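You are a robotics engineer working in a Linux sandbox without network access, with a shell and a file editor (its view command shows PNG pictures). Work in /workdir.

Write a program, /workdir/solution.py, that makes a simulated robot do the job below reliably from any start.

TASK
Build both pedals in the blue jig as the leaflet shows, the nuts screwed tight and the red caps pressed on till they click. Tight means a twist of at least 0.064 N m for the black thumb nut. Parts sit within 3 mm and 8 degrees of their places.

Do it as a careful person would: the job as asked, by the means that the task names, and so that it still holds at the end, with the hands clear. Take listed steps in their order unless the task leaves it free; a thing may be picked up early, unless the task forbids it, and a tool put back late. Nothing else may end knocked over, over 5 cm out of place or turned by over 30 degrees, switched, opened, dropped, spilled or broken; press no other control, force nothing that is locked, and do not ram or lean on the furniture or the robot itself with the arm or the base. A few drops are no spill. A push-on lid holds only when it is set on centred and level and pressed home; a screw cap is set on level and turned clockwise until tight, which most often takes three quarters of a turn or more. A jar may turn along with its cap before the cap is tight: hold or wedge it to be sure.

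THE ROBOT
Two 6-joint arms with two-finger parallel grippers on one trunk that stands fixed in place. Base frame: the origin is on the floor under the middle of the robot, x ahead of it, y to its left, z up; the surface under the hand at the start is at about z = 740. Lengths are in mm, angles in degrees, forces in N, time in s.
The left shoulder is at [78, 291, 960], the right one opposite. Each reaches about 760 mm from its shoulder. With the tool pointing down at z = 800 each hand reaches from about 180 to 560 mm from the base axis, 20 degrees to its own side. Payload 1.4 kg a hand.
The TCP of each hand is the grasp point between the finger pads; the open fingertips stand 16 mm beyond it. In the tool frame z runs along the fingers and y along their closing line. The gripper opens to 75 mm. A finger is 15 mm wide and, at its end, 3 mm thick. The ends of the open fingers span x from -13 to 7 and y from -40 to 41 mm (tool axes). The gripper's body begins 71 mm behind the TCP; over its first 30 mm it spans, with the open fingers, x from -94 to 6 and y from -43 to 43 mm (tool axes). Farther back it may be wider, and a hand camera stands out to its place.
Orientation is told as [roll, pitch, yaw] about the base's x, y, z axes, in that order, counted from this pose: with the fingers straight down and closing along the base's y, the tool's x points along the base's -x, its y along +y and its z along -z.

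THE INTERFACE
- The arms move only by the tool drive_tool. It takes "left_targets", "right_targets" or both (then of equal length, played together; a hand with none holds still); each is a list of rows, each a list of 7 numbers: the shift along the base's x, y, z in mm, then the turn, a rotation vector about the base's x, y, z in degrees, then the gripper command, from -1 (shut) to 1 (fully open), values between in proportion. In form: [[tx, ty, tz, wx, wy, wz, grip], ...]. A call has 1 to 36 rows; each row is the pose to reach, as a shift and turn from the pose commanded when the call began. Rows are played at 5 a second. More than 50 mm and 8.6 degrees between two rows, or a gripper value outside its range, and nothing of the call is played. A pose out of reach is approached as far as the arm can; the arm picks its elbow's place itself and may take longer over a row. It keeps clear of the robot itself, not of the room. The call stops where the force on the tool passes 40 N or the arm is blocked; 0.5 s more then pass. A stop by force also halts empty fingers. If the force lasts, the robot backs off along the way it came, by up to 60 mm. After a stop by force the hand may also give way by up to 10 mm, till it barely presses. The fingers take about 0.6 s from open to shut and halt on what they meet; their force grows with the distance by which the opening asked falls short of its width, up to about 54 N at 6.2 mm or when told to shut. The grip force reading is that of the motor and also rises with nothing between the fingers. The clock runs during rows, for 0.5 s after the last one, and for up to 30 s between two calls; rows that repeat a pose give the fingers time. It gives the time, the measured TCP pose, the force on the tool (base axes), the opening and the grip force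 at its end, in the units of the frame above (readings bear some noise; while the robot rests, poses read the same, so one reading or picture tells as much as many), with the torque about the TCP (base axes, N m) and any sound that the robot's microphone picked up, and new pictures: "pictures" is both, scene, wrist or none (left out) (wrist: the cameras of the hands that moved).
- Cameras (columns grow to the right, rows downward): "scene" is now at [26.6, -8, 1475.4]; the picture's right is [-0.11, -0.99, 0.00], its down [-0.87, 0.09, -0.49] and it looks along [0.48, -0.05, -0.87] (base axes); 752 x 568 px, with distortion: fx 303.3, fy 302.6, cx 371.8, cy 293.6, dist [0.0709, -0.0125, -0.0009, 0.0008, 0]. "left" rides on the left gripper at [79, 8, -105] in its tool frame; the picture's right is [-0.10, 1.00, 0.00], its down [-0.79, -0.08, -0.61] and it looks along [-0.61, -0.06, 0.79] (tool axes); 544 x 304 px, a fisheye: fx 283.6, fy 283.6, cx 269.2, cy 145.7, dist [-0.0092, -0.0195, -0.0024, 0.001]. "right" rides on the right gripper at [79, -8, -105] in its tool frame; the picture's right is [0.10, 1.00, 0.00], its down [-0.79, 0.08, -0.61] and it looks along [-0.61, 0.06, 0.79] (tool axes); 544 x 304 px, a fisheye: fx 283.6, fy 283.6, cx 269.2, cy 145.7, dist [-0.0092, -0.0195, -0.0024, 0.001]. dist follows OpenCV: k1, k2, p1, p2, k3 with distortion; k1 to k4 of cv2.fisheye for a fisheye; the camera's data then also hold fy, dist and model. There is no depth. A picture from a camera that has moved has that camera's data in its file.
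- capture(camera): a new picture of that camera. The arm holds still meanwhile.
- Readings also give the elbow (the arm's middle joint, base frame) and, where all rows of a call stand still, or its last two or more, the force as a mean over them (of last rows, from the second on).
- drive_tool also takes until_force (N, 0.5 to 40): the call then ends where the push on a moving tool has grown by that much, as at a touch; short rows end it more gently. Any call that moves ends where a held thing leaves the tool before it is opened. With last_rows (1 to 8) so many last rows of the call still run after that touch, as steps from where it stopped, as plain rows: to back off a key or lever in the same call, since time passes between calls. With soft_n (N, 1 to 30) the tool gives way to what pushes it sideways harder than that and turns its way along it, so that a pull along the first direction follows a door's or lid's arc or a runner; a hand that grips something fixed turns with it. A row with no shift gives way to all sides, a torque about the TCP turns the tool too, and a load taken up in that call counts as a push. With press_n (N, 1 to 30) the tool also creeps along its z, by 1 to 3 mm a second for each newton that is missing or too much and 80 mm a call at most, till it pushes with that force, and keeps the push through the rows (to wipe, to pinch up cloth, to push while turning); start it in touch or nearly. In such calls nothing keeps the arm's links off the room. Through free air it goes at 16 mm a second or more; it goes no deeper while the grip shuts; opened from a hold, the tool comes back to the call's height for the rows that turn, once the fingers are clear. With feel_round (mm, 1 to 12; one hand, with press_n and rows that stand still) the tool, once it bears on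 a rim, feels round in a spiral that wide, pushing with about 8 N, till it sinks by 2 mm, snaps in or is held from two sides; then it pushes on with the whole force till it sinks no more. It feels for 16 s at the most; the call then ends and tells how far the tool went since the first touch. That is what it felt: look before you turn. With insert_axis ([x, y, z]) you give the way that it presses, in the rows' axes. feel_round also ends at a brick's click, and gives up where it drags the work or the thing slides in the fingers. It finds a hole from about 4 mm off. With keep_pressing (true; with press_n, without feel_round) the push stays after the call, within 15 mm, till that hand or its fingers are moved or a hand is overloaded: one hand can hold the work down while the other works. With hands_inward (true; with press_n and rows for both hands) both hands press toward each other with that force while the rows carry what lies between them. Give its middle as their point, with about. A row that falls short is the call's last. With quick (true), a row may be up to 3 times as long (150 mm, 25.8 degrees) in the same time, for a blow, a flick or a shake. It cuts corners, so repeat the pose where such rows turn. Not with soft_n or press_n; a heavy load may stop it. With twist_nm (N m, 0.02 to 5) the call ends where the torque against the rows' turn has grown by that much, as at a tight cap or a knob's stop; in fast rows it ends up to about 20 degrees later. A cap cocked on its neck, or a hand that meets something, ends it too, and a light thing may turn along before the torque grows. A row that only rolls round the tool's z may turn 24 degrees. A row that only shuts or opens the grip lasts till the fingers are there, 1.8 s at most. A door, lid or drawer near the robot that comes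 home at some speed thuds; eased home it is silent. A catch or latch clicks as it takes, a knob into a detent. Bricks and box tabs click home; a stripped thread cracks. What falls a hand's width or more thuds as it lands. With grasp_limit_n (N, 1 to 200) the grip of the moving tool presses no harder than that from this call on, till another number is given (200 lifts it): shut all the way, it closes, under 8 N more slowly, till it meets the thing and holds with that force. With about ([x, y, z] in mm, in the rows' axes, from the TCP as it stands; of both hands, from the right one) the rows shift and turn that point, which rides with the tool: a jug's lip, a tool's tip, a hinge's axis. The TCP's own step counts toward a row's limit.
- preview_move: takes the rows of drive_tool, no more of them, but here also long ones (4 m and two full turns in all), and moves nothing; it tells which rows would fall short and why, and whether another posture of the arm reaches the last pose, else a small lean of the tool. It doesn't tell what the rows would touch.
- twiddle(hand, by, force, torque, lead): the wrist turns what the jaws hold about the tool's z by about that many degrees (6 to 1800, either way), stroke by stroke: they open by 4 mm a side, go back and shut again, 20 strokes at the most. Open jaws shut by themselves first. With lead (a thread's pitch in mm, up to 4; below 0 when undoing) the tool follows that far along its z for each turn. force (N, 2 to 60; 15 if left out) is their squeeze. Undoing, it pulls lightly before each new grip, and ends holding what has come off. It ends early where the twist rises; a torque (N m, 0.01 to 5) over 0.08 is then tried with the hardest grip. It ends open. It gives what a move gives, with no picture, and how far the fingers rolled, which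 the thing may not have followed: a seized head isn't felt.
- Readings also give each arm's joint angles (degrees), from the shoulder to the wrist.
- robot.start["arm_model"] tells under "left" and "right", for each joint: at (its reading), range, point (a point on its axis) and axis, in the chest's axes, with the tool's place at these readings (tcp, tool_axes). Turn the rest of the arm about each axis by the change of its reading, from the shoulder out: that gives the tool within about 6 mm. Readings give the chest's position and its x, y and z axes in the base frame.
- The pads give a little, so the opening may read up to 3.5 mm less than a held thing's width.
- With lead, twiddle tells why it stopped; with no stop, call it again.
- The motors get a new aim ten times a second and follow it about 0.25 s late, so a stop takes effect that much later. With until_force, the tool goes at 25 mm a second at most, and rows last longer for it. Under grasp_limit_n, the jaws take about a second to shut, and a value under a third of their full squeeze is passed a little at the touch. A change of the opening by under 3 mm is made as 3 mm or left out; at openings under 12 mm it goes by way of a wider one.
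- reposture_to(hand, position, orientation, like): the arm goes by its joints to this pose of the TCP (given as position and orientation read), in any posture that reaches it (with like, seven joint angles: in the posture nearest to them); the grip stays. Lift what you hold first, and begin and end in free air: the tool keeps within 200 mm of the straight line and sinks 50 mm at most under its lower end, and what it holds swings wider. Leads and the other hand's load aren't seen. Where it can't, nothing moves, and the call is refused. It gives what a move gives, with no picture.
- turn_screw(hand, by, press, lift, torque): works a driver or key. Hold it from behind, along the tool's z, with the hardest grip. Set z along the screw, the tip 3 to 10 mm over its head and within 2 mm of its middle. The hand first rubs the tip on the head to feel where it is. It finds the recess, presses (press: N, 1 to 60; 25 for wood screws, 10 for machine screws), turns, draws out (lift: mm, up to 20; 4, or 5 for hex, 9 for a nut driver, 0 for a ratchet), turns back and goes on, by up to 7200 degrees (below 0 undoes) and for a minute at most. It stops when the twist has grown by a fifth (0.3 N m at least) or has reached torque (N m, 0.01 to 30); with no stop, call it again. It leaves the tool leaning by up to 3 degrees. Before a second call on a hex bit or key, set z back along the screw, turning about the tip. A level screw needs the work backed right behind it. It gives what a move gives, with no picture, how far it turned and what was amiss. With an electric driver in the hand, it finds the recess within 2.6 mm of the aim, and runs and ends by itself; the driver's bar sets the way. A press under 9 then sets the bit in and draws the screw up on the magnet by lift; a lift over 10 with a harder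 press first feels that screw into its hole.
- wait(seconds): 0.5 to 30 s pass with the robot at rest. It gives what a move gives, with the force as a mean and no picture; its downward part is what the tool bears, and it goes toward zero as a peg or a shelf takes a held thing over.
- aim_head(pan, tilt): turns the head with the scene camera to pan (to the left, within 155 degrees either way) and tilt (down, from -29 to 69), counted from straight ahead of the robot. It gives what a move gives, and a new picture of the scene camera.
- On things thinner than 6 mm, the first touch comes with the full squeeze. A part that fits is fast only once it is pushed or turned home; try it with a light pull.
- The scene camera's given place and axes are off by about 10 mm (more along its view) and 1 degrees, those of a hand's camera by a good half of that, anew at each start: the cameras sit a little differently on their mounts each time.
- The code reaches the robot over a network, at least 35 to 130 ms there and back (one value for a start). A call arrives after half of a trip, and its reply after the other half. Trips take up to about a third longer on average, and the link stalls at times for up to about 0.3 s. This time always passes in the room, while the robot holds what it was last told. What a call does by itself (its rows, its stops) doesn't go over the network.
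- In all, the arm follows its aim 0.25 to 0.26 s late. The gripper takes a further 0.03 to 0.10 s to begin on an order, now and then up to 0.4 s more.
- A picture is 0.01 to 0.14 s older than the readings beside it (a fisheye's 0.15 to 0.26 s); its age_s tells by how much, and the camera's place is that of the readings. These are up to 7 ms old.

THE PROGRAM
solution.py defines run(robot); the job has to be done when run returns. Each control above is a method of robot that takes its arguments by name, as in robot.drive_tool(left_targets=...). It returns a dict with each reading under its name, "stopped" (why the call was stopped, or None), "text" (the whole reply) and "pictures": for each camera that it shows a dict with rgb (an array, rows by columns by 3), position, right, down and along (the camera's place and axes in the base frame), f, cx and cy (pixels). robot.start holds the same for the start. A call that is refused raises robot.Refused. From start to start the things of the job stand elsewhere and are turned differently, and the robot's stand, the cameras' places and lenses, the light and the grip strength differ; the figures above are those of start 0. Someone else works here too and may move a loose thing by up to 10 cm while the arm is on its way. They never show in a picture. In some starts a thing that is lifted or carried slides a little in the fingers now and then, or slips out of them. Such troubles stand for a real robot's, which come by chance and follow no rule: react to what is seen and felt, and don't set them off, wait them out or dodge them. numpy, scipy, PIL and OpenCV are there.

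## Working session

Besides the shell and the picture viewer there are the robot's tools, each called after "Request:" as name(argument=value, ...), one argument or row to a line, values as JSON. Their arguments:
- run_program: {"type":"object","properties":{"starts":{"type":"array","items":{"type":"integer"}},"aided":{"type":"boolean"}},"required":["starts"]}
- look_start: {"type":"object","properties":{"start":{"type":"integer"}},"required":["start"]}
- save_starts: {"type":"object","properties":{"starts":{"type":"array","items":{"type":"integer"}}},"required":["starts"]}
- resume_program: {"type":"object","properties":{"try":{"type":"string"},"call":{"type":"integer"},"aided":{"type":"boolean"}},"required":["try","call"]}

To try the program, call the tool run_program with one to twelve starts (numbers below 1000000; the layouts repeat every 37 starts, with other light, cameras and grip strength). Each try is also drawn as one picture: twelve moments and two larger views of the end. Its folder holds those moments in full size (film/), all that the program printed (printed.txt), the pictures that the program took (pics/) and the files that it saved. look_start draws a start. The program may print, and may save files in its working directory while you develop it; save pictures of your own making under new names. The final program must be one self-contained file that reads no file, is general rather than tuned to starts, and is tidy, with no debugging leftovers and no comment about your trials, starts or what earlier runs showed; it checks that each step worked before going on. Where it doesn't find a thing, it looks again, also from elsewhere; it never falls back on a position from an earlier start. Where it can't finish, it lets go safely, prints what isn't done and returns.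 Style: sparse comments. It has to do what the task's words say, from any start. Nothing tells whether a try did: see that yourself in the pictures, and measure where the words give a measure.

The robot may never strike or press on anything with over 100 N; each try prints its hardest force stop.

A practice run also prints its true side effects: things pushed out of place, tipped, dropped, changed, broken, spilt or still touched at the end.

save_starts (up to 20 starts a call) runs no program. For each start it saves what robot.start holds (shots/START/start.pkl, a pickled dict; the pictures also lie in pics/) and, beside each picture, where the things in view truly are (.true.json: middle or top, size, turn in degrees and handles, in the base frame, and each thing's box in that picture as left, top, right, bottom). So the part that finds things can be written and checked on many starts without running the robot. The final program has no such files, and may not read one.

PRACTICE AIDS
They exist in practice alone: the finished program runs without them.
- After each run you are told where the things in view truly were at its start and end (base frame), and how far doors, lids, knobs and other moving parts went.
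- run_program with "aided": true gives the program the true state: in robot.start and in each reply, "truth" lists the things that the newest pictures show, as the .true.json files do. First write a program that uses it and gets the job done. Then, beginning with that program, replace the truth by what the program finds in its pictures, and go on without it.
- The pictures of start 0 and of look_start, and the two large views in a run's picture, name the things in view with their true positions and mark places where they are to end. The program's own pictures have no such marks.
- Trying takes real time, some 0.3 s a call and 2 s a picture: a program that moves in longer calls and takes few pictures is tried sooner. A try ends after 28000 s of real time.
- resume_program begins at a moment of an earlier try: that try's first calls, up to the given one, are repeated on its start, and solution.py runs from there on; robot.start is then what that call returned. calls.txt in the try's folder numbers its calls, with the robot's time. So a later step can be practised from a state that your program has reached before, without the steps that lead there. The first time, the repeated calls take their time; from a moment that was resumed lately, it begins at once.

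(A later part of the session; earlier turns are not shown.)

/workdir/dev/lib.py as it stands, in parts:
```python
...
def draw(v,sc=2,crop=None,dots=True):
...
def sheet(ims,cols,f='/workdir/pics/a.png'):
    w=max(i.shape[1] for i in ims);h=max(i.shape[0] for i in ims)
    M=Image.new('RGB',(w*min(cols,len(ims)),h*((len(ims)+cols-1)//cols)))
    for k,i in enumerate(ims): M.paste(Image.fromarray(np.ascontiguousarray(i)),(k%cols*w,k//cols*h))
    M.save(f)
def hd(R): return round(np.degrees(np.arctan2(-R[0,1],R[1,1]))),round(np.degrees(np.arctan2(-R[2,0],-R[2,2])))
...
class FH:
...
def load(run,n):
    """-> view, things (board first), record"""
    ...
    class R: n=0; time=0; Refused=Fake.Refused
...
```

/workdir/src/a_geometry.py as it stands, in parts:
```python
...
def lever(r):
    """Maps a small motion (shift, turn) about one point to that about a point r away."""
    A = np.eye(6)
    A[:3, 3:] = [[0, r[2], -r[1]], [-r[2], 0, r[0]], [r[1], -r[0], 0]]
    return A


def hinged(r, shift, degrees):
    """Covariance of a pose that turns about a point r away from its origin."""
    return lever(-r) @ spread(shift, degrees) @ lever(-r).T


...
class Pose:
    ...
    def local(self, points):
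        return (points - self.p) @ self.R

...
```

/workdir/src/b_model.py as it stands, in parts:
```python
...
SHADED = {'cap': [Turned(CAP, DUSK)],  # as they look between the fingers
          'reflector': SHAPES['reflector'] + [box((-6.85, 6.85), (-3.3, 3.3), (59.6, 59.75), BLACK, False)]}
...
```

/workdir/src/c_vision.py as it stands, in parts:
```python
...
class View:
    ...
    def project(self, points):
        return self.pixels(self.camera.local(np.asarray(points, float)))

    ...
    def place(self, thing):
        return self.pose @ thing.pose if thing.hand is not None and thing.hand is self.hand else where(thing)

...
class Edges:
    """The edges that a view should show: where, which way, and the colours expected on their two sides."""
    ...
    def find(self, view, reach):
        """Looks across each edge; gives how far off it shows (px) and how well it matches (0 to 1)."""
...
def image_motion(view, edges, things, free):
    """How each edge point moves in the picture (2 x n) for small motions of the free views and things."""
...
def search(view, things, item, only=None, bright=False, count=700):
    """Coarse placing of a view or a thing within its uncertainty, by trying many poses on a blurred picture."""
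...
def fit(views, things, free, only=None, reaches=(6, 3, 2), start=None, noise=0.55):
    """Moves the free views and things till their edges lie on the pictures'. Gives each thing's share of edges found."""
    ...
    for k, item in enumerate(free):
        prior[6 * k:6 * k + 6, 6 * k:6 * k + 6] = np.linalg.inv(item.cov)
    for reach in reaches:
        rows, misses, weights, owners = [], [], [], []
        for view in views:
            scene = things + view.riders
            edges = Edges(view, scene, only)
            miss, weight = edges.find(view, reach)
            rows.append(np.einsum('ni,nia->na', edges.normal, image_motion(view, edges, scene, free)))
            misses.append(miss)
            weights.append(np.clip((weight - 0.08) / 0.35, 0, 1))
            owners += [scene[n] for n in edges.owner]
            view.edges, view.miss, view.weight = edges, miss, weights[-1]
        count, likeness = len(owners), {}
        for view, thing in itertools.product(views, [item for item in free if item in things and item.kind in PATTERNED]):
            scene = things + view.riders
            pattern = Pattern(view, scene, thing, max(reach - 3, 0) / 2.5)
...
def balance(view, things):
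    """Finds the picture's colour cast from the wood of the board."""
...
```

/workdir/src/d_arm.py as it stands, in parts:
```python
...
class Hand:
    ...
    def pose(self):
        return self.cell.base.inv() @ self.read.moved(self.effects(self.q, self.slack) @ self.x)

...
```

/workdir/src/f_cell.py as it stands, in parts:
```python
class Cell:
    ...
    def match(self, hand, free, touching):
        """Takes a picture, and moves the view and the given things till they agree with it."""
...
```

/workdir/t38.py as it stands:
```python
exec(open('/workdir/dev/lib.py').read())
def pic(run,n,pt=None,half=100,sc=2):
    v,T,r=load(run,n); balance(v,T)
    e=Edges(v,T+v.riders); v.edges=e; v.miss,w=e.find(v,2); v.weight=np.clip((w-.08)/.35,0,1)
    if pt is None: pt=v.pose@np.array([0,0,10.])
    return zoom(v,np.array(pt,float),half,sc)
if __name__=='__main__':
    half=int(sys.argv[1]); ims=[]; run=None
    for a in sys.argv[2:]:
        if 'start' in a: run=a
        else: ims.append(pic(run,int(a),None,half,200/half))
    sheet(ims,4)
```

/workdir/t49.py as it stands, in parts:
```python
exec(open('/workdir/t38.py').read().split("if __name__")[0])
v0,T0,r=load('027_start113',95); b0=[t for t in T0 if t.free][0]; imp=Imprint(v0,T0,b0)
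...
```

```bash
cd /workdir; cat > t51.py <<'E'
import re,glob,numpy as np,sys
for d in sorted(sum((glob.glob('/workdir/runs/%s_*'%a) for a in sys.argv[1:]),[])):
    kind=None
    for l in open(d+'/log.txt'):
        m=re.match(r'pick ([a-z ]+) \[.*?\] (\S+)',l)
        if m:
            kind=m.group(1); tot=0; out=[d[-12:].replace('_start',':'),m.group(2)[0]+m.group(2).split('(')[-1][:-1]]
        if kind!='reflector': continue
        m=re.search(r'reflector (\d+) \S+ d\[.*?\]\[\S+ (\S+) \S+\]',l) or re.search(r'(S)LID \[.*?\]\[\S+ (\S+) \S+\]',l)
        if m: tot+=float(m.group(2)); out.append(('S' if m.group(1)=='S' else '')+'%.1f'%tot)
        if l.startswith('  shut'): out.append('|')
        m=re.match(r'  edge 52 at (\S+) \[(\S+) (\S+)\]',l)
        if m: out.append('<%.1f %s %s>'%(52-float(m.group(1)),m.group(2),m.group(3)))
        m=re.match(r'  lowered \[(\S+) (\S+) (\S+)\]',l)
        if m: print(*out,'=> %s %s %s'%m.groups()); kind=None
E
python3 t51.py 027 029
```

```text
027:113 r0,45 0.2 0.0 | -0.2 -0.6 -1.0 <6.5 0.8 -0.7> => 1.4 0.4 10.4
027:113 l0,45 0.1 0.2 0.1 0.2 | -0.8 S-4.6 -7.8 -4.9 -7.5 -4.4 <4.9 0.2 1.6> => 3.6 1.1 19.7
027:113 l0,35 -0.1 0.1 | -0.6 -1.1 -1.1 -1.0 -1.0 <4.6 0.7 0.7> => 0.5 -0.4 10.8
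027:113 l0,30 -0.2 0.3 | 0.1 -0.5 -0.6 <4.1 0.8 0.3> => 0.9 -0.0 10.8
027:119 r0,15 -0.4 -0.2 -0.2 -0.2 | 1.1 -0.6 -0.3 -0.3 0.0 <6.3 -0.4 0.9> => -1.1 0.1 8.7
027:119 r0,20 -0.4 -0.2 | 0.6 -1.3 -1.3 -1.3 -1.2 <5.6 -0.4 0.7> => -0.3 0.0 9.4
027:119 r0,30 -0.4 -0.2 -0.2 | 2.1 -0.3 3.6 2.9 3.6 3.2 <1.9 1.5 -3.5> -0.0 -0.4 1.0 3.4 <7.6 -1.5 0.3> => 0.2 -1.7 10.7
027:119 l0,30 -0.3 0.1 0.1 | 0.7 -0.9 -0.5 -1.0 -0.9 <6.4 0.4 -0.0> => 0.1 0.2 9.2
027:122 r0,30 -0.4 0.0 | -0.8 -1.1 -1.1 <5.7 0.5 -0.2> => 0.2 -0.1 11.6
027:122 r0,35 -0.4 0.1 | -0.6 -1.5 -1.2 -1.3 -1.4 <5.4 0.6 0.1> => 1.6 0.4 10.4
027:122 l0,30 -0.1 0.0 | 0.7 -0.9 -1.0 -1.0 <4.0 0.2 0.0> => 0.2 0.3 10.5
027:122 l0,20 -0.2 0.0 | -0.3 -1.1 -1.1 -1.2 <6.4 -0.2 0.4> => -0.2 0.7 10.2
027:130 r0,30 -0.3 0.0 | -0.2 -2.2 -1.7 -2.0 -2.4 <4.7 1.6 0.2> => 1.5 0.6 10.2
027:130 r0,40 -0.2 0.0 | -0.5 -2.7 -2.8 <4.2 0.5 0.2> => 2.2 0.3 11.5
027:130 l0,30 -0.2 0.0 | -0.6 -1.7 -1.8 -1.8 <6.4 0.5 0.6> => 1.0 -0.1 9.6
027:130 l0,25 -0.2 0.2 0.1 0.2 | -0.5 -0.9 -0.5 -0.6 -0.6 <5.1 -0.2 -0.2> => 0.3 -0.4 9.7
027:133 r0,30 -0.3 -0.1 | -0.2 -0.8 -0.9 -0.8 -0.9 <6.2 0.2 -0.8> => 0.4 -0.5 10.3
027:133 r0,40 -0.4 0.0 | 0.0 -0.6 <6.0 0.0 -0.1> => 1.1 0.9 8.7
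027:133 l0,45 -0.2 0.0 | 0.6 -0.7 <4.8 -0.6 -0.0> => -0.3 0.5 10.6
027:133 l0,35 -0.3 0.0 | 0.0 -0.8 -0.6 -0.6 <4.5 -0.4 0.2> => 0.7 0.3 9.9
027:136 r0,35 -0.2 0.1 0.1 -0.0 | -0.3 -1.3 -1.2 -1.1 <5.6 0.2 -0.3> => 0.3 -0.3 11.6
027:136 r0,45 0.0 0.0 | -0.5 -0.9 <4.5 0.2 0.2> => 0.2 0.1 10.3
027:136 l0,35 -0.3 0.0 | 0.7 -0.3 <7.3 -0.4 -0.1> => 1.1 -0.7 9.5
027:136 l0,30 -0.6 -0.5 | -0.7 -1.0 -0.8 -0.8 -0.7 <5.0 -0.3 -0.3> => 0.1 0.1 9.4
027:144 r0,30 -0.5 0.0 0.0 | -0.1 -0.6 -0.4 <7.0 -0.3 -0.1> => 0.3 0.1 10.2
027:144 r0,35 -0.3 0.1 | -0.6 -0.7 <6.2 0.2 0.7> => -0.6 0.7 9.2
027:144 l0,45 0.3 -0.2 | 1.6 3.4 -1.3 3.6 3.5 3.2 <2.1 2.7 1.4> 3.2 3.3 -1.1 1.1 <7.1 -0.5 -0.3> => -1.0 0.0 9.1
027:144 l0,35 -0.3 -0.2 | 1.1 -0.7 -0.9 -0.9 <5.0 -0.0 0.5> => 0.5 1.0 10.3
029:151 r0,25 -0.5 -0.2 | -1.0 -0.6 -1.1 <4.1 0.3 -0.5> => 0.2 -0.6 9.8
029:151 r0,35 -0.2 0.0 | -0.7 -0.8 <5.1 0.6 0.5> => 0.6 0.5 10.3
029:151 l0,35 -0.4 0.0 | -0.3 -0.6 -0.9 -0.8 -0.8 <5.8 -0.6 0.4> => 0.1 0.7 10.4
029:151 l0,30 -0.1 0.2 0.2 0.2 | 0.6 -0.9 -0.6 -0.8 <6.3 -0.4 0.6> => -0.5 0.7 10.0
029:153 r0,15 -0.2 0.0 -0.1 | -0.6 -1.0 <6.3 -0.2 0.1> => -0.1 0.5 8.1
029:153 r0,15 -0.3 -0.1 | 0.1 -1.0 <5.6 0.6 0.6> => -0.1 0.5 8.3
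029:153 r0,15 -0.4 -0.2 | -0.5 -0.4 -0.5 -0.4 -0.5 <5.5 0.1 0.1> => 0.2 0.1 9.7
029:153 l0,15 -0.2 0.1 -0.0 | -0.4 -0.4 -0.4 <4.3 0.0 0.4> => 0.2 -0.6 10.6
029:157 r0,25 -0.4 0.0 | -0.9 -1.0 -1.1 -1.1 -0.9 <5.6 0.4 -0.0> => 0.5 -0.1 10.6
029:157 r0,35 -0.3 0.0 | -0.8 -0.4 <6.8 0.0 -0.2> => 1.3 0.3 10.3
029:157 l0,30 -0.4 -0.1 | 0.7 -0.5 -0.7 <4.8 0.5 -0.2> => 0.5 -0.1 10.6
029:157 l0,20 -0.2 -0.1 | 0.5 -0.8 -1.0 -0.8 -0.9 <4.2 0.2 0.8> => 0.4 0.4 10.6
029:165 r0,15 -0.3 -0.1 | 1.4 -0.4 -0.7 -0.6 -0.6 <4.7 -0.5 -0.8> => 0.3 -0.1 10.0
029:165 r0,15 -0.3 -0.2 | 0.7 -0.8 -0.8 -0.8 <5.0 0.1 -0.3> => 0.2 -0.2 9.5
029:165 r0,15 -0.4 -0.4 | 0.1 -1.0 <4.5 -0.2 1.3> => -0.9 0.7 10.6
029:165 l0,15 -0.2 -0.1 0.0 | 0.4 -0.2 <6.8 0.2 0.5> => 0.5 0.3 9.3
029:172 r0,25 -0.3 0.0 | 0.2 -0.4 -0.4 -0.4 -0.5 <6.3 0.9 -0.8> => 1.4 -0.5 10.5
029:172 r0,35 -0.3 0.0 -0.1 0.0 | -0.2 -0.8 -0.6 -0.6 -0.6 <4.6 1.0 -0.2> => 1.0 0.3 10.8
029:172 l0,30 -0.2 0.0 0.1 0.1 | 0.4 S-3.3 -3.6 -3.8 <5.9 -0.1 -0.1> => 1.7 0.1 11.9
029:172 l0,20 -0.3 -0.1 | -1.6 S-3.8 -1.8 -2.3 <3.8 -0.4 1.6> => -1.5 5.0 26.7
029:178 r0,25 -0.5 -0.1 | -0.6 -0.6 -0.9 -0.8 -0.8 <5.5 0.4 -0.2> => -0.0 -0.3 10.1
029:178 r0,30 -0.5 -0.1 | -0.3 -1.1 -1.1 -1.1 -1.1 <4.8 -0.0 0.0> => 0.0 0.1 11.0
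029:178 r0,40 -0.3 -0.1 | -0.7 -3.2 -3.4 <4.9 0.8 0.4> => 2.4 1.0 14.6
029:178 l0,45 0.1 0.1 | -1.1 -0.6 -1.9 <3.7 1.3 0.0> => 1.7 0.1 11.2
029:179 r0,25 -0.1 -0.1 | -0.9 -1.3 -1.3 <6.9 0.0 -0.0> => -0.1 -0.1 9.5
029:179 r0,30 -0.6 -0.2 | -0.2 -0.6 <5.2 -0.3 0.3> => -0.2 -0.0 9.2
029:179 r0,40 -0.3 0.0 | 0.1 -0.7 -0.6 -0.5 -0.5 <5.6 0.1 -0.5> => 0.6 -0.5 8.6
029:179 l0,40 -0.3 -0.2 | 1.7 0.6 4.2 <1.9 -0.9 -0.7> 3.4 4.2 3.7 4.3 3.6 <2.8 1.9 1.5> => 27.1 -0.8 41.4
029:183 r0,35 -0.4 0.0 | 0.2 -0.3 -0.8 -0.6 -0.5 <7.2 0.2 -0.7> => 0.1 -0.3 9.5
029:183 l0,35 -0.3 0.3 0.1 | -0.3 -0.5 -0.5 -0.7 <4.6 -0.1 -0.0> => 0.3 0.3 10.5
029:183 l0,25 -0.4 -0.1 | -0.5 -1.1 <5.4 0.2 -0.3> => 0.3 -0.2 10.4
029:183 l0,20 -0.3 0.2 | -0.8 -0.5 -0.5 -0.5 -0.6 <5.0 0.3 -0.5> => 0.3 -0.3 10.6
```

```bash
cd /workdir; python3 t23.py 2>/dev/null | grep SLID | cut -c1-110; grep -n "def hinged" -A8 src/a_geometry.py;  grep -n "def spread" -A5 src/a_geometry.py
```

```text
021_start47 cap SLID [-2.4 0.1 2.7][-0.1 -0.2 -0.3] 0.60
021_start47 reflector SLID [0.8 0.4 -1.7][-0.7 1.1 -1.6] 0.89
021_start60 spindle SLID [7.1 0.9 9.3][-0.3 4.8 2.3] 0.85
025_start39 large bearing SLID [-2.8 0.0 8.4][-0.1 13.3 0.5] 0.64
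025_start39 small bearing SLID [1.8 0.1 1.0][-0.0 15.5 -0.1] 0.82
025_start39 cap SLID [4.1 0.5 -4.4][-0.1 15.2 1.6] 0.56
025_start40 spindle SLID [-0.0 -0.6 9.5][-1.9 -3.2 -4.8] 0.82
025_start40 body SLID [-0.5 -0.3 5.5][0.2 -3.9 -0.3] 0.65
025_start44 body SLID [7.2 -0.4 -2.2][-0.4 3.8 -0.6] 0.57
025_start44 reflector SLID [0.1 0.2 -6.6][0.1 -0.9 0.1] 0.62
025_start44 reflector SLID [-1.9 -0.3 4.9][0.5 -3.6 0.5] 0.82
025_start62 cap SLID [-0.8 -0.0 1.0][0.0 4.1 0.0] 0.86
025_start62 cap SLID [-3.4 -0.1 3.1][0.0 -1.2 0.1] 0.60
025_start70 cap SLID [-2.7 -0.9 -1.9][0.2 2.2 -2.5] 0.64
025_start93 small bearing SLID [0.5 0.4 -6.9][-1.6 24.0 5.2] 0.62
025_start93 small bearing SLID [6.4 0.2 0.5][0.8 3.7 -3.9] 0.59
27_start113 reflector SLID [1.7 -0.0 4.0][0.7 -3.8 0.7] 0.85
27_start114 nut SLID [0.1 -0.2 -0.3][0.1 -0.5 0.6] 0.56
27_start114 nut SLID [0.1 0.0 1.9][-0.1 7.1 0.1] 0.70
27_start114 nut SLID [2.0 0.1 -1.3][-0.4 13.7 0.3] 0.57
27_start114 nut SLID [-0.1 0.0 -0.5][-0.2 -3.5 0.7] 0.80
27_start114 nut SLID [-1.3 -0.1 -1.4][0.2 -2.4 -1.5] 0.62
27_start114 nut SLID [1.2 -0.1 -1.4][-0.5 -2.7 2.1] 0.64
27_start136 cap SLID [-1.0 -0.4 1.6][0.1 4.3 2.4] 0.70
27_start136 reflector SLID [-0.5 -0.8 16.2][0.5 -10.0 -0.7] 0.78
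27_start144 spindle SLID [3.6 0.3 13.5][2.3 -3.5 3.0] 0.76
29_start172 reflector SLID [-0.7 0.1 -1.0][0.6 -3.7 0.4] 0.67
29_start172 reflector SLID [-0.6 0.1 -1.0][0.4 -2.2 2.1] 0.74
29_start183 cap SLID [-1.7 0.0 -2.8][-0.2 0.7 0.5] 0.66
62:def hinged(r, shift, degrees):
63-    """Covariance of a pose that turns about a point r away from its origin."""
64-    return lever(-r) @ spread(shift, degrees) @ lever(-r).T
65-
66-
67-def both(R):
68-    return np.kron(np.eye(2), R)
69-
70-
50:def spread(shift, degrees):
51-    """Covariance of a pose from standard deviations in mm and degrees."""
52-    return np.diag(np.r_[np.broadcast_to(shift, 3), np.radians(np.broadcast_to(degrees, 3))] ** 2)
53-
54-
55-def lever(r):
```

```bash
cd /workdir; export OMP_NUM_THREADS=1; cat > t52.py <<'E'
exec(open('/workdir/t38.py').read().split("if __name__")[0])
ims=[]
for a in sys.argv[1:]:
    if 'start' in a: run=a; continue
    v,T,r=load(run,int(a)); t=[t for t in T if t.kind=='reflector' and (t.hand is not None or t.free)][0]
    if t.hand is not None: t.solids=SHADED['reflector']
    P=v.place(t); balance(v,T); e=Edges(v,T+v.riders,only=[t]); v.edges=e; v.miss,w=e.find(v,2); v.weight=np.clip((w-.08)/.35,0,1)
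    x,y=v.size-1-v.project(P@(Z*30)); y=min(y,304-90)
    ims.append(draw(v,4,(int(x-22),int(y-90),int(x+22),int(y+90))))
sheet(ims,9)
E
python3 t52.py 029_start179 219 220 221 222 227 027_start113 283 284 285 286
```

```text
(no output)
```

View /workdir/pics/a.png

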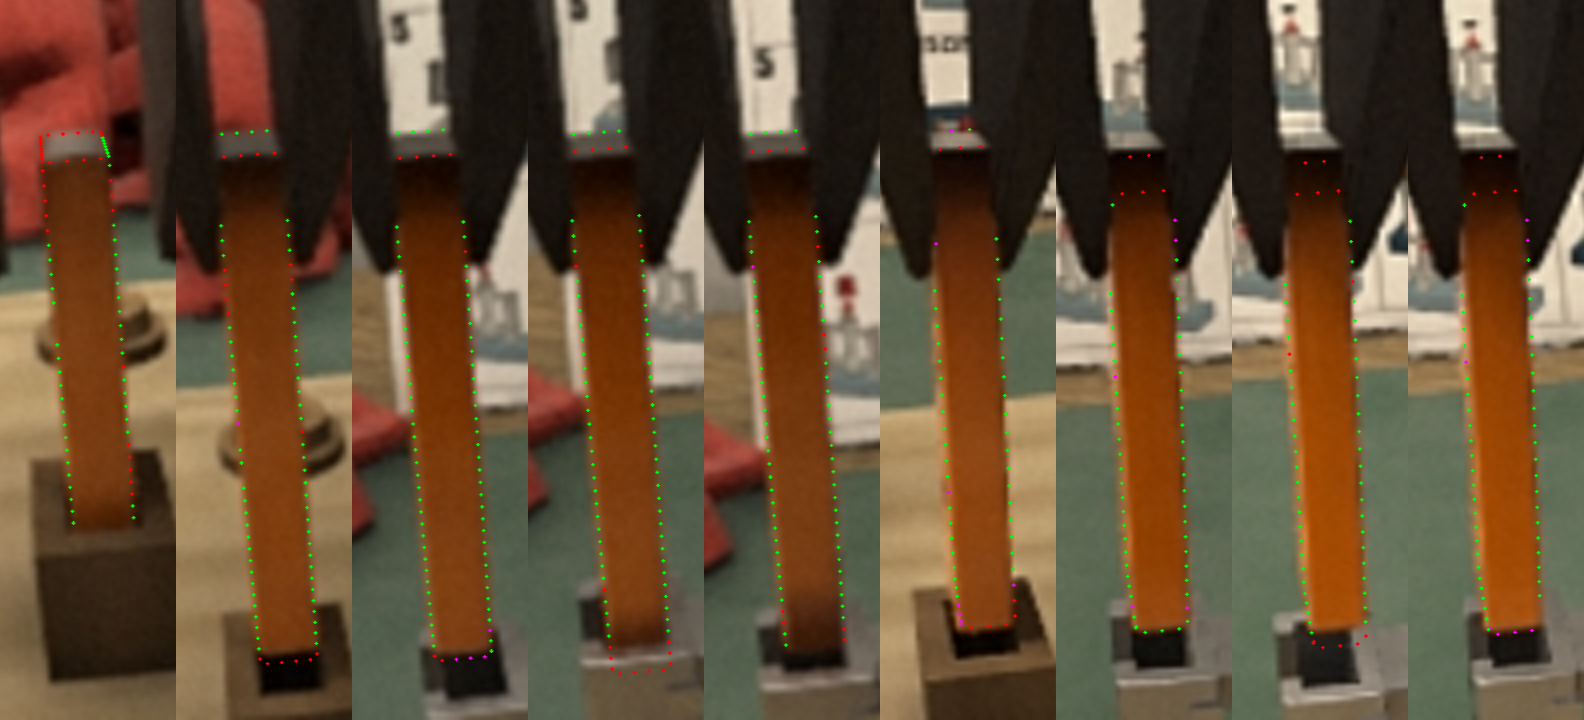

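```bash
cd /workdir; export OMP_NUM_THREADS=1; cat > t53.py <<'E'
exec(open('/workdir/t38.py').read().split("if __name__")[0])
run='029_start179'
v,T,r=load(run,220); t=[t for t in T if t.hand is not None][0]; p0=t.before
for n in (220,221,222):
    v,T,r=load(run,n); t=[t for t in T if t.hand is not None][0]; t.solids=SHADED['reflector']; balance(v,T)
    t.pose=p0
    e=Edges(v,T+v.riders,only=[t]); m,w=e.find(v,4)
    J=np.einsum('ni,nia->na',e.normal,image_motion(v,e,T+v.riders,[t]))@lever(-(p0.R@(Z*53)))
    print(n)
    for grp,name in ((e.local[:,2]<.01,'foot'),(e.local[:,2]>59.6,'top'),((e.local[:,1]>0)&(e.local[:,2]>.1)&(e.local[:,2]<59.6),'y+'),((e.local[:,1]<0)&(e.local[:,2]>.1)&(e.local[:,2]<59.6),'y-')):
        i=np.flatnonzero(grp); i=i[::max(1,len(i)//9)]
        print(' ',name,grp.sum(),' '.join('(%.0f,%.0f %.1f/%.1f J%.2f)'%(e.local[k,0],e.local[k,2],m[k],w[k],np.radians(J[k,4])) for k in i))
E
python3 t53.py
```

```text
220
  foot 4 (-7,0 -2.3/0.0 J0.97) (-7,0 -2.0/0.0 J0.97) (-7,0 -2.0/0.0 J0.97) (-7,0 -2.1/0.0 J0.97)
  top 8 (-7,60 -3.0/0.0 J-0.36) (-7,60 -3.4/0.0 J-0.36) (-7,60 -3.6/0.0 J-0.36) (-7,60 0.4/0.1 J-0.36) (7,60 -1.9/0.5 J0.21) (7,60 -1.9/0.5 J0.21) (7,60 -1.9/0.5 J0.21) (7,60 -2.0/0.5 J0.21)
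  y+ 33 (-7,1 1.8/0.1 J0.01) (-7,5 1.1/0.6 J0.01) (-7,10 0.3/0.7 J0.01) (-7,15 0.6/0.7 J0.01) (-7,19 0.4/0.7 J0.00) (-7,24 0.6/0.7 J0.00) (-7,28 0.2/0.6 J0.00) (-7,36 0.3/0.7 J0.00) (-7,41 0.5/0.7 J0.00) (-7,45 0.8/0.0 J0.00) (-7,50 0.7/0.1 J0.00)
  y- 35 (-7,1 -1.2/0.2 J-0.11) (-7,5 -0.3/0.2 J-0.10) (-7,10 -0.5/0.7 J-0.10) (-7,15 -0.3/0.6 J-0.09) (-7,19 -0.5/0.7 J-0.08) (-7,24 -0.5/0.7 J-0.07) (-7,28 0.2/0.4 J-0.06) (-7,33 -0.4/0.6 J-0.05) (-7,38 -0.5/0.6 J-0.04) (-7,42 -0.7/0.6 J-0.03) (-7,47 -0.1/0.5 J-0.01) (-7,51 0.0/0.2 J-0.00)
221
  foot 4 (-7,0 -2.2/0.3 J0.97) (-7,0 -1.8/0.3 J0.97) (-7,0 -2.0/0.3 J0.97) (-7,0 -2.3/0.3 J0.97)
  top 8 (-7,60 -3.1/0.0 J-0.36) (-7,60 3.6/0.0 J-0.36) (-7,60 2.6/0.0 J-0.36) (-7,60 3.6/0.1 J-0.36) (7,60 -1.6/0.5 J0.21) (7,60 -2.0/0.6 J0.21) (7,60 -2.0/0.6 J0.21) (7,60 -2.1/0.6 J0.21)
  y+ 35 (-7,1 0.6/0.1 J0.01) (-7,5 0.2/0.6 J0.01) (-7,10 0.6/0.6 J0.01) (-7,15 0.9/0.6 J0.01) (-7,19 0.6/0.5 J0.00) (-7,24 0.7/0.5 J0.00) (-7,28 1.1/0.5 J0.00) (-7,33 0.2/0.3 J0.00) (-7,38 0.5/0.5 J0.00) (-7,42 0.6/0.5 J0.00) (-7,47 0.6/0.5 J0.00) (-7,51 0.9/0.4 J0.00)
  y- 35 (-7,1 1.0/0.2 J-0.11) (-7,5 -0.5/0.4 J-0.10) (-7,10 -0.5/0.6 J-0.10) (-7,15 -0.5/0.5 J-0.09) (-7,19 -0.5/0.5 J-0.08) (-7,24 -0.6/0.4 J-0.07) (-7,28 -0.6/0.5 J-0.06) (-7,33 -0.3/0.5 J-0.05) (-7,38 -0.4/0.5 J-0.04) (-7,42 -0.4/0.4 J-0.03) (-7,47 -0.4/0.4 J-0.01) (-7,51 0.3/0.2 J-0.00)
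222
  foot 0 
  top 8 (-7,60 -3.1/0.0 J-0.36) (-7,60 3.7/0.0 J-0.36) (-7,60 3.0/0.0 J-0.36) (-7,60 3.0/0.0 J-0.36) (7,60 -1.6/0.5 J0.21) (7,60 -1.6/0.5 J0.21) (7,60 -2.0/0.5 J0.21) (7,60 -2.1/0.6 J0.21)
  y+ 33 (-7,4 2.7/0.2 J0.01) (-7,8 0.7/0.4 J0.01) (-7,13 0.5/0.6 J0.01) (-7,18 0.6/0.6 J0.00) (-7,22 0.9/0.5 J0.00) (-7,27 0.9/0.5 J0.00) (-7,31 0.7/0.5 J0.00) (-7,36 0.1/0.4 J0.00) (-7,41 0.5/0.5 J0.00) (-7,45 0.7/0.5 J0.00) (-7,50 2.2/0.1 J0.00)
  y- 33 (-7,4 -0.6/0.2 J-0.11) (-7,8 -0.3/0.4 J-0.10) (-7,13 -0.7/0.5 J-0.09) (-7,18 -0.4/0.5 J-0.08) (-7,22 -0.7/0.4 J-0.07) (-7,27 -0.4/0.5 J-0.06) (-7,31 -0.8/0.4 J-0.05) (-7,36 -0.2/0.5 J-0.04) (-7,41 -0.5/0.4 J-0.03) (-7,45 -0.6/0.5 J-0.02) (-7,50 -0.6/0.3 J-0.01)
```

```bash
cd /workdir; export OMP_NUM_THREADS=1; cat > t54.py <<'E'
exec(open('/workdir/t38.py').read().split("if __name__")[0])
# collect held-reflector sequences
S=[]
for run in sorted(os.path.basename(d) for d in glob.glob('runs/02[579]_start*')):
    last=-9
    for f in sorted(glob.glob('runs/'+run+'/look_*.pkl')):
        r=pickle.load(open(f,'rb'))
        if not any(p[0]=='reflector' and p[3] and p[5] for p in r['parts']): continue
        if r['n']-last>1: S.append((run,[]))
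        last=r['n']; S[-1][1].append(last)
pickle.dump(S,open('dev/refl.pkl','wb'))
for run,ns in S[::3]:
    out=[]
    for n in ns[:2]:
        v,T,r=load(run,n); t=[t for t in T if t.hand is not None][0]; t.solids=SHADED['reflector']; balance(v,T)
        if n==ns[0]: p0=t.before
        t.pose=p0; t.cov=hinged(p0.R@(Z*53),(.6,.3,.6),(1,.3,1.5)); fit([v],T,[t],only=[t])
        e=v.edges; m,w=v.miss,v.weight; P=v.place(t)
        outw=np.sign(((e.uv-v.project(P@(e.local*(1,0,1))))*e.normal).sum(1))
        side=(e.local[:,2]>.1)&(e.local[:,2]<45)&(w>.3); foot=e.local[:,2]<.01; top=(e.local[:,2]>59.6)&(w>.3)
        out.append('wide %.2f foot %s top %s'%(np.median((m*outw)[side]),'%d %.1f/%.1f'%(foot.sum(),np.median(m[foot]),w[foot].mean()) if foot.any() else '-','%d %.1f'%(top.sum(),np.median(m[top])) if top.any() else '-'))
    print(run[:3],run[9:],ns[0],hd(v.pose.R),' | '.join(out))
E
python3 t54.py
```

```text
025 44 201 (0, 17) wide 0.29 foot 3 -0.5/0.0 top 4 -0.1 | wide 0.41 foot 3 -0.3/1.0 top 6 0.3
025 44 220 (0, 14) wide 0.01 foot 5 -1.0/0.2 top 4 -0.1 | wide 0.07 foot 7 0.7/0.6 top 4 0.1
025 62 254 (0, 37) wide 0.38 foot 3 -1.0/0.0 top 8 0.4 | wide 0.51 foot 3 -0.0/0.3 top 3 0.2
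025 70 209 (1, 36) wide -0.01 foot 9 -0.1/0.4 top 3 -0.5 | wide 0.06 foot 9 -0.3/0.9 top 5 0.0
027 113 275 (0, 44) wide -0.04 foot 9 0.1/0.3 top 2 -0.1 | wide -0.03 foot 9 -0.2/0.9 top 1 -0.2
027 113 299 (2, 31) wide -0.16 foot 5 -1.6/0.1 top 2 0.0 | wide 0.03 foot 8 0.0/0.8 top 5 0.1
027 119 225 (1, 32) wide 0.25 foot 3 1.5/0.3 top 2 1.1 | wide 0.49 foot 3 -1.1/0.5 top 3 -0.0
027 122 204 (-3, 36) wide -0.15 foot 9 -1.8/0.3 top - | wide -0.01 foot 9 0.3/0.8 top 2 0.1
027 130 297 (1, 30) wide 0.01 foot 9 0.0/0.2 top 2 -0.4 | wide 0.07 foot 9 -0.4/0.7 top 2 -0.2
027 130 320 (2, 24) wide -0.04 foot 9 -0.1/0.5 top 2 -0.0 | wide 0.07 foot 6 0.4/0.6 top 4 0.0
027 133 211 (1, 46) wide 0.11 foot 5 -2.5/0.3 top 3 0.1 | wide 0.08 foot 5 -0.4/0.8 top 3 0.1
027 136 253 (0, 44) wide -0.02 foot 9 -0.5/0.4 top 2 -0.1 | wide 0.00 foot 9 -0.8/0.6 top 2 0.9
027 136 271 (1, 31) wide 0.11 foot 9 -0.2/1.0 top 2 0.2 | wide 0.12 foot 5 0.7/0.6 top 3 0.1
027 144 208 (0, 47) wide 0.42 foot 3 -1.4/0.0 top 3 -0.4 | wide 0.45 foot - top 3 -0.4
029 151 246 (1, 35) wide -0.03 foot 9 0.3/0.4 top 4 -0.8 | wide 0.04 foot 5 -0.6/0.6 top 4 0.0
029 153 156 (1, 14) wide -0.06 foot 5 -0.9/0.2 top 5 -0.1 | wide 0.03 foot 7 -0.4/0.4 top 5 0.1
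029 153 175 (0, 16) wide -0.63 foot 9 -0.4/0.4 top 5 -0.0 | wide 0.05 foot 9 -0.2/0.9 top 4 0.0
029 157 213 (1, 32) wide -0.04 foot 6 0.4/0.3 top 2 0.9 | wide 0.03 foot 9 0.0/1.0 top 3 -0.2
029 165 199 (0, 16) wide 0.29 foot 3 -0.7/0.0 top 3 -0.0 | wide 0.24 foot 3 -0.4/0.9 top 6 0.2
029 172 196 (0, 26) wide -0.03 foot 9 -0.5/0.3 top 5 -0.3 | wide 0.05 foot 9 -0.1/0.8 top 5 -0.1
029 172 228 (6, 16) wide -0.16 foot 9 -0.5/0.5 top 1 -0.3 | wide 0.06 foot 9 -0.0/0.8 top -
029 178 192 (1, 40) wide 0.03 foot 9 -0.4/0.2 top 1 0.1 | wide 0.05 foot 8 -0.1/0.5 top 1 -0.4
029 179 207 (0, 30) wide -0.02 foot 5 -0.7/0.0 top 4 0.1 | wide 0.19 foot 5 -0.3/0.8 top 3 0.2
029 183 190 (1, 36) wide -0.04 foot 5 -1.1/0.0 top 3 0.1 | wide 0.21 foot 5 -0.2/0.6 top 3 -0.1
029 183 211 (3, 20) wide -0.24 foot 9 -0.2/0.2 top 3 0.1 | wide 0.15 foot 9 -0.0/0.8 top 4 0.3
```

```bash
cd /workdir && wc -l src/*.py && cat src/h_work.py
```

```text
   243 src/a_geometry.py
   135 src/b_model.py
   381 src/c_vision.py
   265 src/d_arm.py
   272 src/e_plan.py
   120 src/f_cell.py
   294 src/g_find.py
   223 src/h_work.py
   344 src/i_steps.py
    47 src/z_run.py
  2324 total


SQUEEZE = {'seal': 14, 'cap': 22, 'body': 42}
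GRIP_FORCE = 30
GIVE = {'seal': 7}  # how far a part squashes between the fingertips
HOPS = [(0, 0, 0), (0.7, 0, 0), (-0.7, 0, 0), (0, 0.6, 3), (0, -0.6, -3), (1.4, 0, 0), (-1.4, 0, 0), (0.7, 0.6, -5), (-0.7, -0.6, 5),
        (2.2, 0, 0), (-2.2, 0, 0)]  # away from the shoulder, across, turn
SPOTS = [(50, 0)] + [(x, s * y) for x, y in ((55, 70), (55, 125), (45, 190), (45, 250), (150, 168), (175, 265)) for s in (1, -1)]


def ground_axes(hand):
    """Level directions away from the shoulder and across."""
    away = unit((hand.pose.p - hand.cell.base.local(hand.arm.points[0])) * (1, 1, 0))
    return np.array([away, np.cross(Z, away)])


def follow(cell, view, part):
    """Where the held part no longer shows as expected, finds how it has slid in the fingers."""
    pose, rest, cov, shown, pads = part.pose, part.rest, part.cov, np.clip(part.shown, 10, 150), Z * 7
    best, slid, change = max(part.found + 0.13, 0.55 if shown < 150 else 0.45), None, part.imprint.change(view, part)
    part.cov = hinged(pads - pose.p, (3, 0.3, 3), (1.5, 8, 3))
    slides = [pose.turned(turn(Y, a), pads).shifted(-view.pose.R[2] * way) for way in (0, 4, -4, 8, 13) for a in (0, 10, -10)]
    for guess in slides + [pose @ Pose(R=turn(Z, a)) for a in (8, -8, 16, -16, 24, -24) if part.kind == 'body']:
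        part.pose = guess
        fit([view], cell.scene(), [part], only=[part], reaches=(8, 5, 3, 2))
        score = part.found * min(1, part.shown / shown) - 2.5 * max(0, part.imprint.change(view, part) - change)
        if score > best and (part.pose @ part.skin)[:, 2].min() < 11:
            best, slid = score, part.pose
    if slid: say('    SLID', f6(slid.minus(pose)), '%.2f' % best) #DEV
    part.pose, part.rest, part.cov = slid or pose, slid or rest, cov


def watch(cell, hand, *free, learn=True):
    """A look that also keeps track of what the hand holds."""
    view = cell.look(hand, *free, learn=learn)
    if learn and hand.load is not None and hand.load.found < 0.75:
        follow(cell, view, hand.load)
    for thing in free[:1] * learn:
        thing.imprint = Imprint(view, cell.scene(), thing)
    return view


def line_up(cell, hand, goal, free, tolerance, tries=4):
    """Looks and corrects till the tool stands at goal(). Only the way across is trimmed finely: the arm does not hold the others."""
    for k in range(tries):
        watch(cell, hand, *free)
        miss = hand.pose.minus(goal())
        away, across = ground_axes(hand) @ miss[:3]
        say('    miss %.1f %.1f %.1f' % (away, across, miss[2]), f1(np.degrees(miss[3:])), st(hand)) #DEV
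        near = abs(across) < tolerance and abs(away) < tolerance + 1.2 and abs(miss[2]) < 2.6
        if near and np.degrees(np.linalg.norm(miss[3:5])) < 1.5 and abs(np.degrees(miss[5])) < 3 or k == tries - 1:
            break
        if not hand.reaches(goal(), 0) or hand.drive([goal()], pace=1.2 if np.linalg.norm(miss[:3]) < 5 else 4, trim=0.25)['stopped']:
            raise Trouble('the %s hand cannot line up' % hand.side)


def pick(cell, part, leg):
    hand, grip = leg.hand, leg.grip
    part.put(leg.source, part.cov)
    say('pick', part.kind, f1(part.pose.p), show(leg), stamp(cell)) #DEV

    def goal():
        return (part.pose @ grip.pose).shifted(Z * (2.5 if grip.shallow else -0.7))

    cell.travel(hand, goal().shifted(leg.approach), grip.opening)
    cell.look(hand, part)
    if part.shown > 10 and part.found < 0.22:
        part.trusted = False
        raise Trouble('the %s is not where it was' % part.kind)
    hand.drive([goal().shifted(leg.approach * share) for share in (0.85, 0)], pace=7, dwell=2)
    line_up(cell, hand, goal, [part], 1.0, 3)
    if np.linalg.norm(hand.pose.p - goal().p) < 5:
        if grip.shallow:
            hand.drive([goal().shifted(-Z * 5)], pace=1.5, dwell=2, trim=0.25, loose=True)
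            say('  floor', f6(hand.pose.minus(part.pose @ grip.pose)), st(hand)) #DEV
        hand.drive([hand.pose], 0, dwell=6, loose=True, grasp_limit_n=SQUEEZE.get(part.kind, GRIP_FORCE))
        say('  shut', st(hand)) #DEV
    if not -GIVE.get(part.kind, 4) < hand.gap - grip.width < 1.5:
        part.trusted = False
        hand.drive([], grip.opening, dwell=3)
        hand.drive([hand.pose.shifted(leg.approach)], pace=7)
        raise Trouble('the fingers did not get the %s' % part.kind)
    pose = hand.pose.inv() @ part.pose
    pose = pose.shifted(-Y * (pose @ grip.point)[1])
    part.put(pose, hinged(pose.R @ grip.point, (0.6, 0.3, 0.6), (1, 2, 1.5)), hand)
    part.solids, part.waiting = SHADED.get(part.kind, part.solids), False
    hand.load, hand.width = part, hand.gap
    hand.drive([hand.pose.shifted(Z * part.rise)], pace=7, loose=True)
    watch(cell, hand, part)
    part.rest = part.pose


def tool_for(part, target, like):
    """The tool's pose that brings the held part to the target; a round part keeps the hand as near to `like` as it can."""
    if part.kind in SYMMETRY:
        return target @ part.pose.inv()
    R = swing(like.R @ part.pose.axis, target.axis) @ like.R
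    return Pose(target.p - R @ part.pose.p, R)


def spots_for(part, room, rests, waiting=False):
    """Free places on the board. A part that is to wait there must not stand in front of the jig."""
    shape, points, stops = Silhouette(part.kind, [], []), room.points[room.points[:, 2] > 1], []
    for place, (cost, rest) in itertools.product(SPOTS, enumerate(rests)):
        ready = part.kind not in STRAYS or rest[2, 2] > 0.9 and (not waiting or part.kind == 'cap' or place[0] > 100)
        cost += 10 * sum(np.linalg.norm(place - other[:2]) < 70 for other in part.shunned)
        for yaw in range(0, SYMMETRY.get(part.kind, 1) if abs(rest[2, 2]) > 0.9 else 360, 30):
            pose = shape.resting(place, turn(Z, yaw) @ rest, 0)
            near = pose.local(points)
            near = near[np.linalg.norm(near - shape.middle, axis=1) < shape.radius + 12]
            if not len(near) or min(solid.distance(near).min() for solid in part.solids) > 9:
                stops.append(Stop(pose, 10, range(7 if part.kind in RINGS else 1), cost, ready))
    return stops


def set_down(cell, part, leg):
    hand, like = leg.hand, leg.target @ leg.grip.pose
    say('set down', part.kind, f1(leg.target.p), f1(leg.target.axis), stamp(cell)) #DEV

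    def tool(height):
        return tool_for(part, leg.target.shifted(Z * height), like)

    cell.travel(hand, tool(leg.drop + 18))
    line_up(cell, hand, lambda: tool(leg.drop + 12), [part], 2.5, 2)
    hand.drive([tool(leg.drop - 2.5)], pace=2.5, dwell=2, loose=True)
    say('  down', f6(where(part).minus(leg.target)), st(hand)) #DEV
    hand.release()
    part.trusted = False
    hand.drive([hand.pose.shifted(leg.retreat)], pace=7, loose=True)
    hunt(cell, part)
    part.waiting = leg.stop.ready and np.linalg.norm(part.pose.p - leg.target.p) < 15


def put_away(cell, hand):
    """Stands what the hand holds on a free spot."""
    part, tool = hand.load, hand.load.pose.inv()
    grip, room = Grip(tool @ (0.3, 0, 6), tool.R, hand.width + 1, 6, 0), Room(cell.obstacles())
    for rests in (RESTS[part.kind][:1], RESTS[part.kind]):
        for leg in Router([hand], [grip], part, room, Stop(where(part), None), spots_for(part, room, rests)).legs():
            return set_down(cell, part, leg)
    raise Trouble('there is no place for the %s' % part.kind)


def route(cell, part, others, later=None):
    """The carries that take a part to its seat. With the room as it will be `later`, the last one begins where the part can wait."""
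    room, best = Room(others), []
    ready = part.waiting if later else part.kind not in STRAYS or part.pose.axis[2] > 0.9
    start, goal = Stop(part.pose, part.rise, ready=ready), part.seat.stop(later)
    for most, rests in enumerate([(), RESTS[part.kind][:1], RESTS[part.kind]], 1):
        if ready or rests:
            spots = spots_for(part, room, rests, bool(later))
            legs = Router(cell.hands, grips_of(part.kind), part, room, start, [goal], spots).legs(most)
            best = min(best, legs, key=cost_of)
            if cost_of(best) < 8 * most:
                break
    return best


def cost_of(legs):
    return legs[0].cost if legs else np.inf


def blocker(cell, part, legs, later, busy):
    """A loose part that has to be moved before this one, if any."""
    seated = Thing(part.kind, part.solids, part.seat.home)

    def distance(other):
        return min(np.linalg.norm((other.pose.p - end.pose.p)[:2]) for end in (part, seated))

    loose = [other for other in cell.parts if other.kind in STRAYS and not other.done and not (legs and other.stuck)]
    near = sorted((other for other in loose if other not in busy and distance(other) < 230), key=distance)
    for other in near:
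        if apart(other, seated) < 3 or part.kind not in STRAYS and apart(other, part) < 3:
            return other
    if cost_of(legs) > 7 * len(legs):
        for other in near:
            if cost_of(route(cell, part, cell.obstacles(part, other), later)) < cost_of(legs) - 4:
                return other
    if near and not legs and route(cell, part, cell.obstacles(part, *near), later):
        return near[0]


def bring(cell, part, later=None, busy=()):
    """Clears the way and sets the part down as often as needed till one carry takes it to its seat; gives that carry."""
    busy = [*busy, part]
    for _ in range(6):
        legs = route(cell, part, cell.obstacles(part), later)
        say('route', part.kind, ' > '.join(map(show, legs)), '%.1f' % cost_of(legs), 'to wait' * bool(later), stamp(cell)) #DEV
        if later and len(legs) == 1:
            return legs[0]
        other = blocker(cell, part, legs, later, busy)
        if other:
            say('in the way', other.kind, f1(other.pose.p)) #DEV
            other.waiting = False
            other.shunned.append(other.pose.p)
            bring(cell, other, later=Room(outlook(cell, other)), busy=busy)
        elif len(legs) == 1:
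            return legs[0]
        elif legs:
            with noted(part, legs[0]):
                pick(cell, part, legs[0])
                set_down(cell, part, legs[0])
        else:
            break
    part.trusted, part.stuck = False, True
    raise Trouble('there is no way to carry the %s' % part.kind)


@contextlib.contextmanager
def noted(part, leg):
    """Notes the hand and grip of a carry that fails, so that the next plan prefers others."""
    try:
        yield
    except Trouble:
        part.tried.append((leg.hand, leg.grip))
        raise


def outlook(cell, part):
    """The obstacles as they will stand when the part's turn comes."""
    step = list(STEPS).index
    built = [other for other in cell.parts if other is not part and step(other.kind) <= step(part.kind)]
    return cell.obstacles(part, *built) + [Thing(other.kind, other.solids, other.seat.home) for other in built]
```

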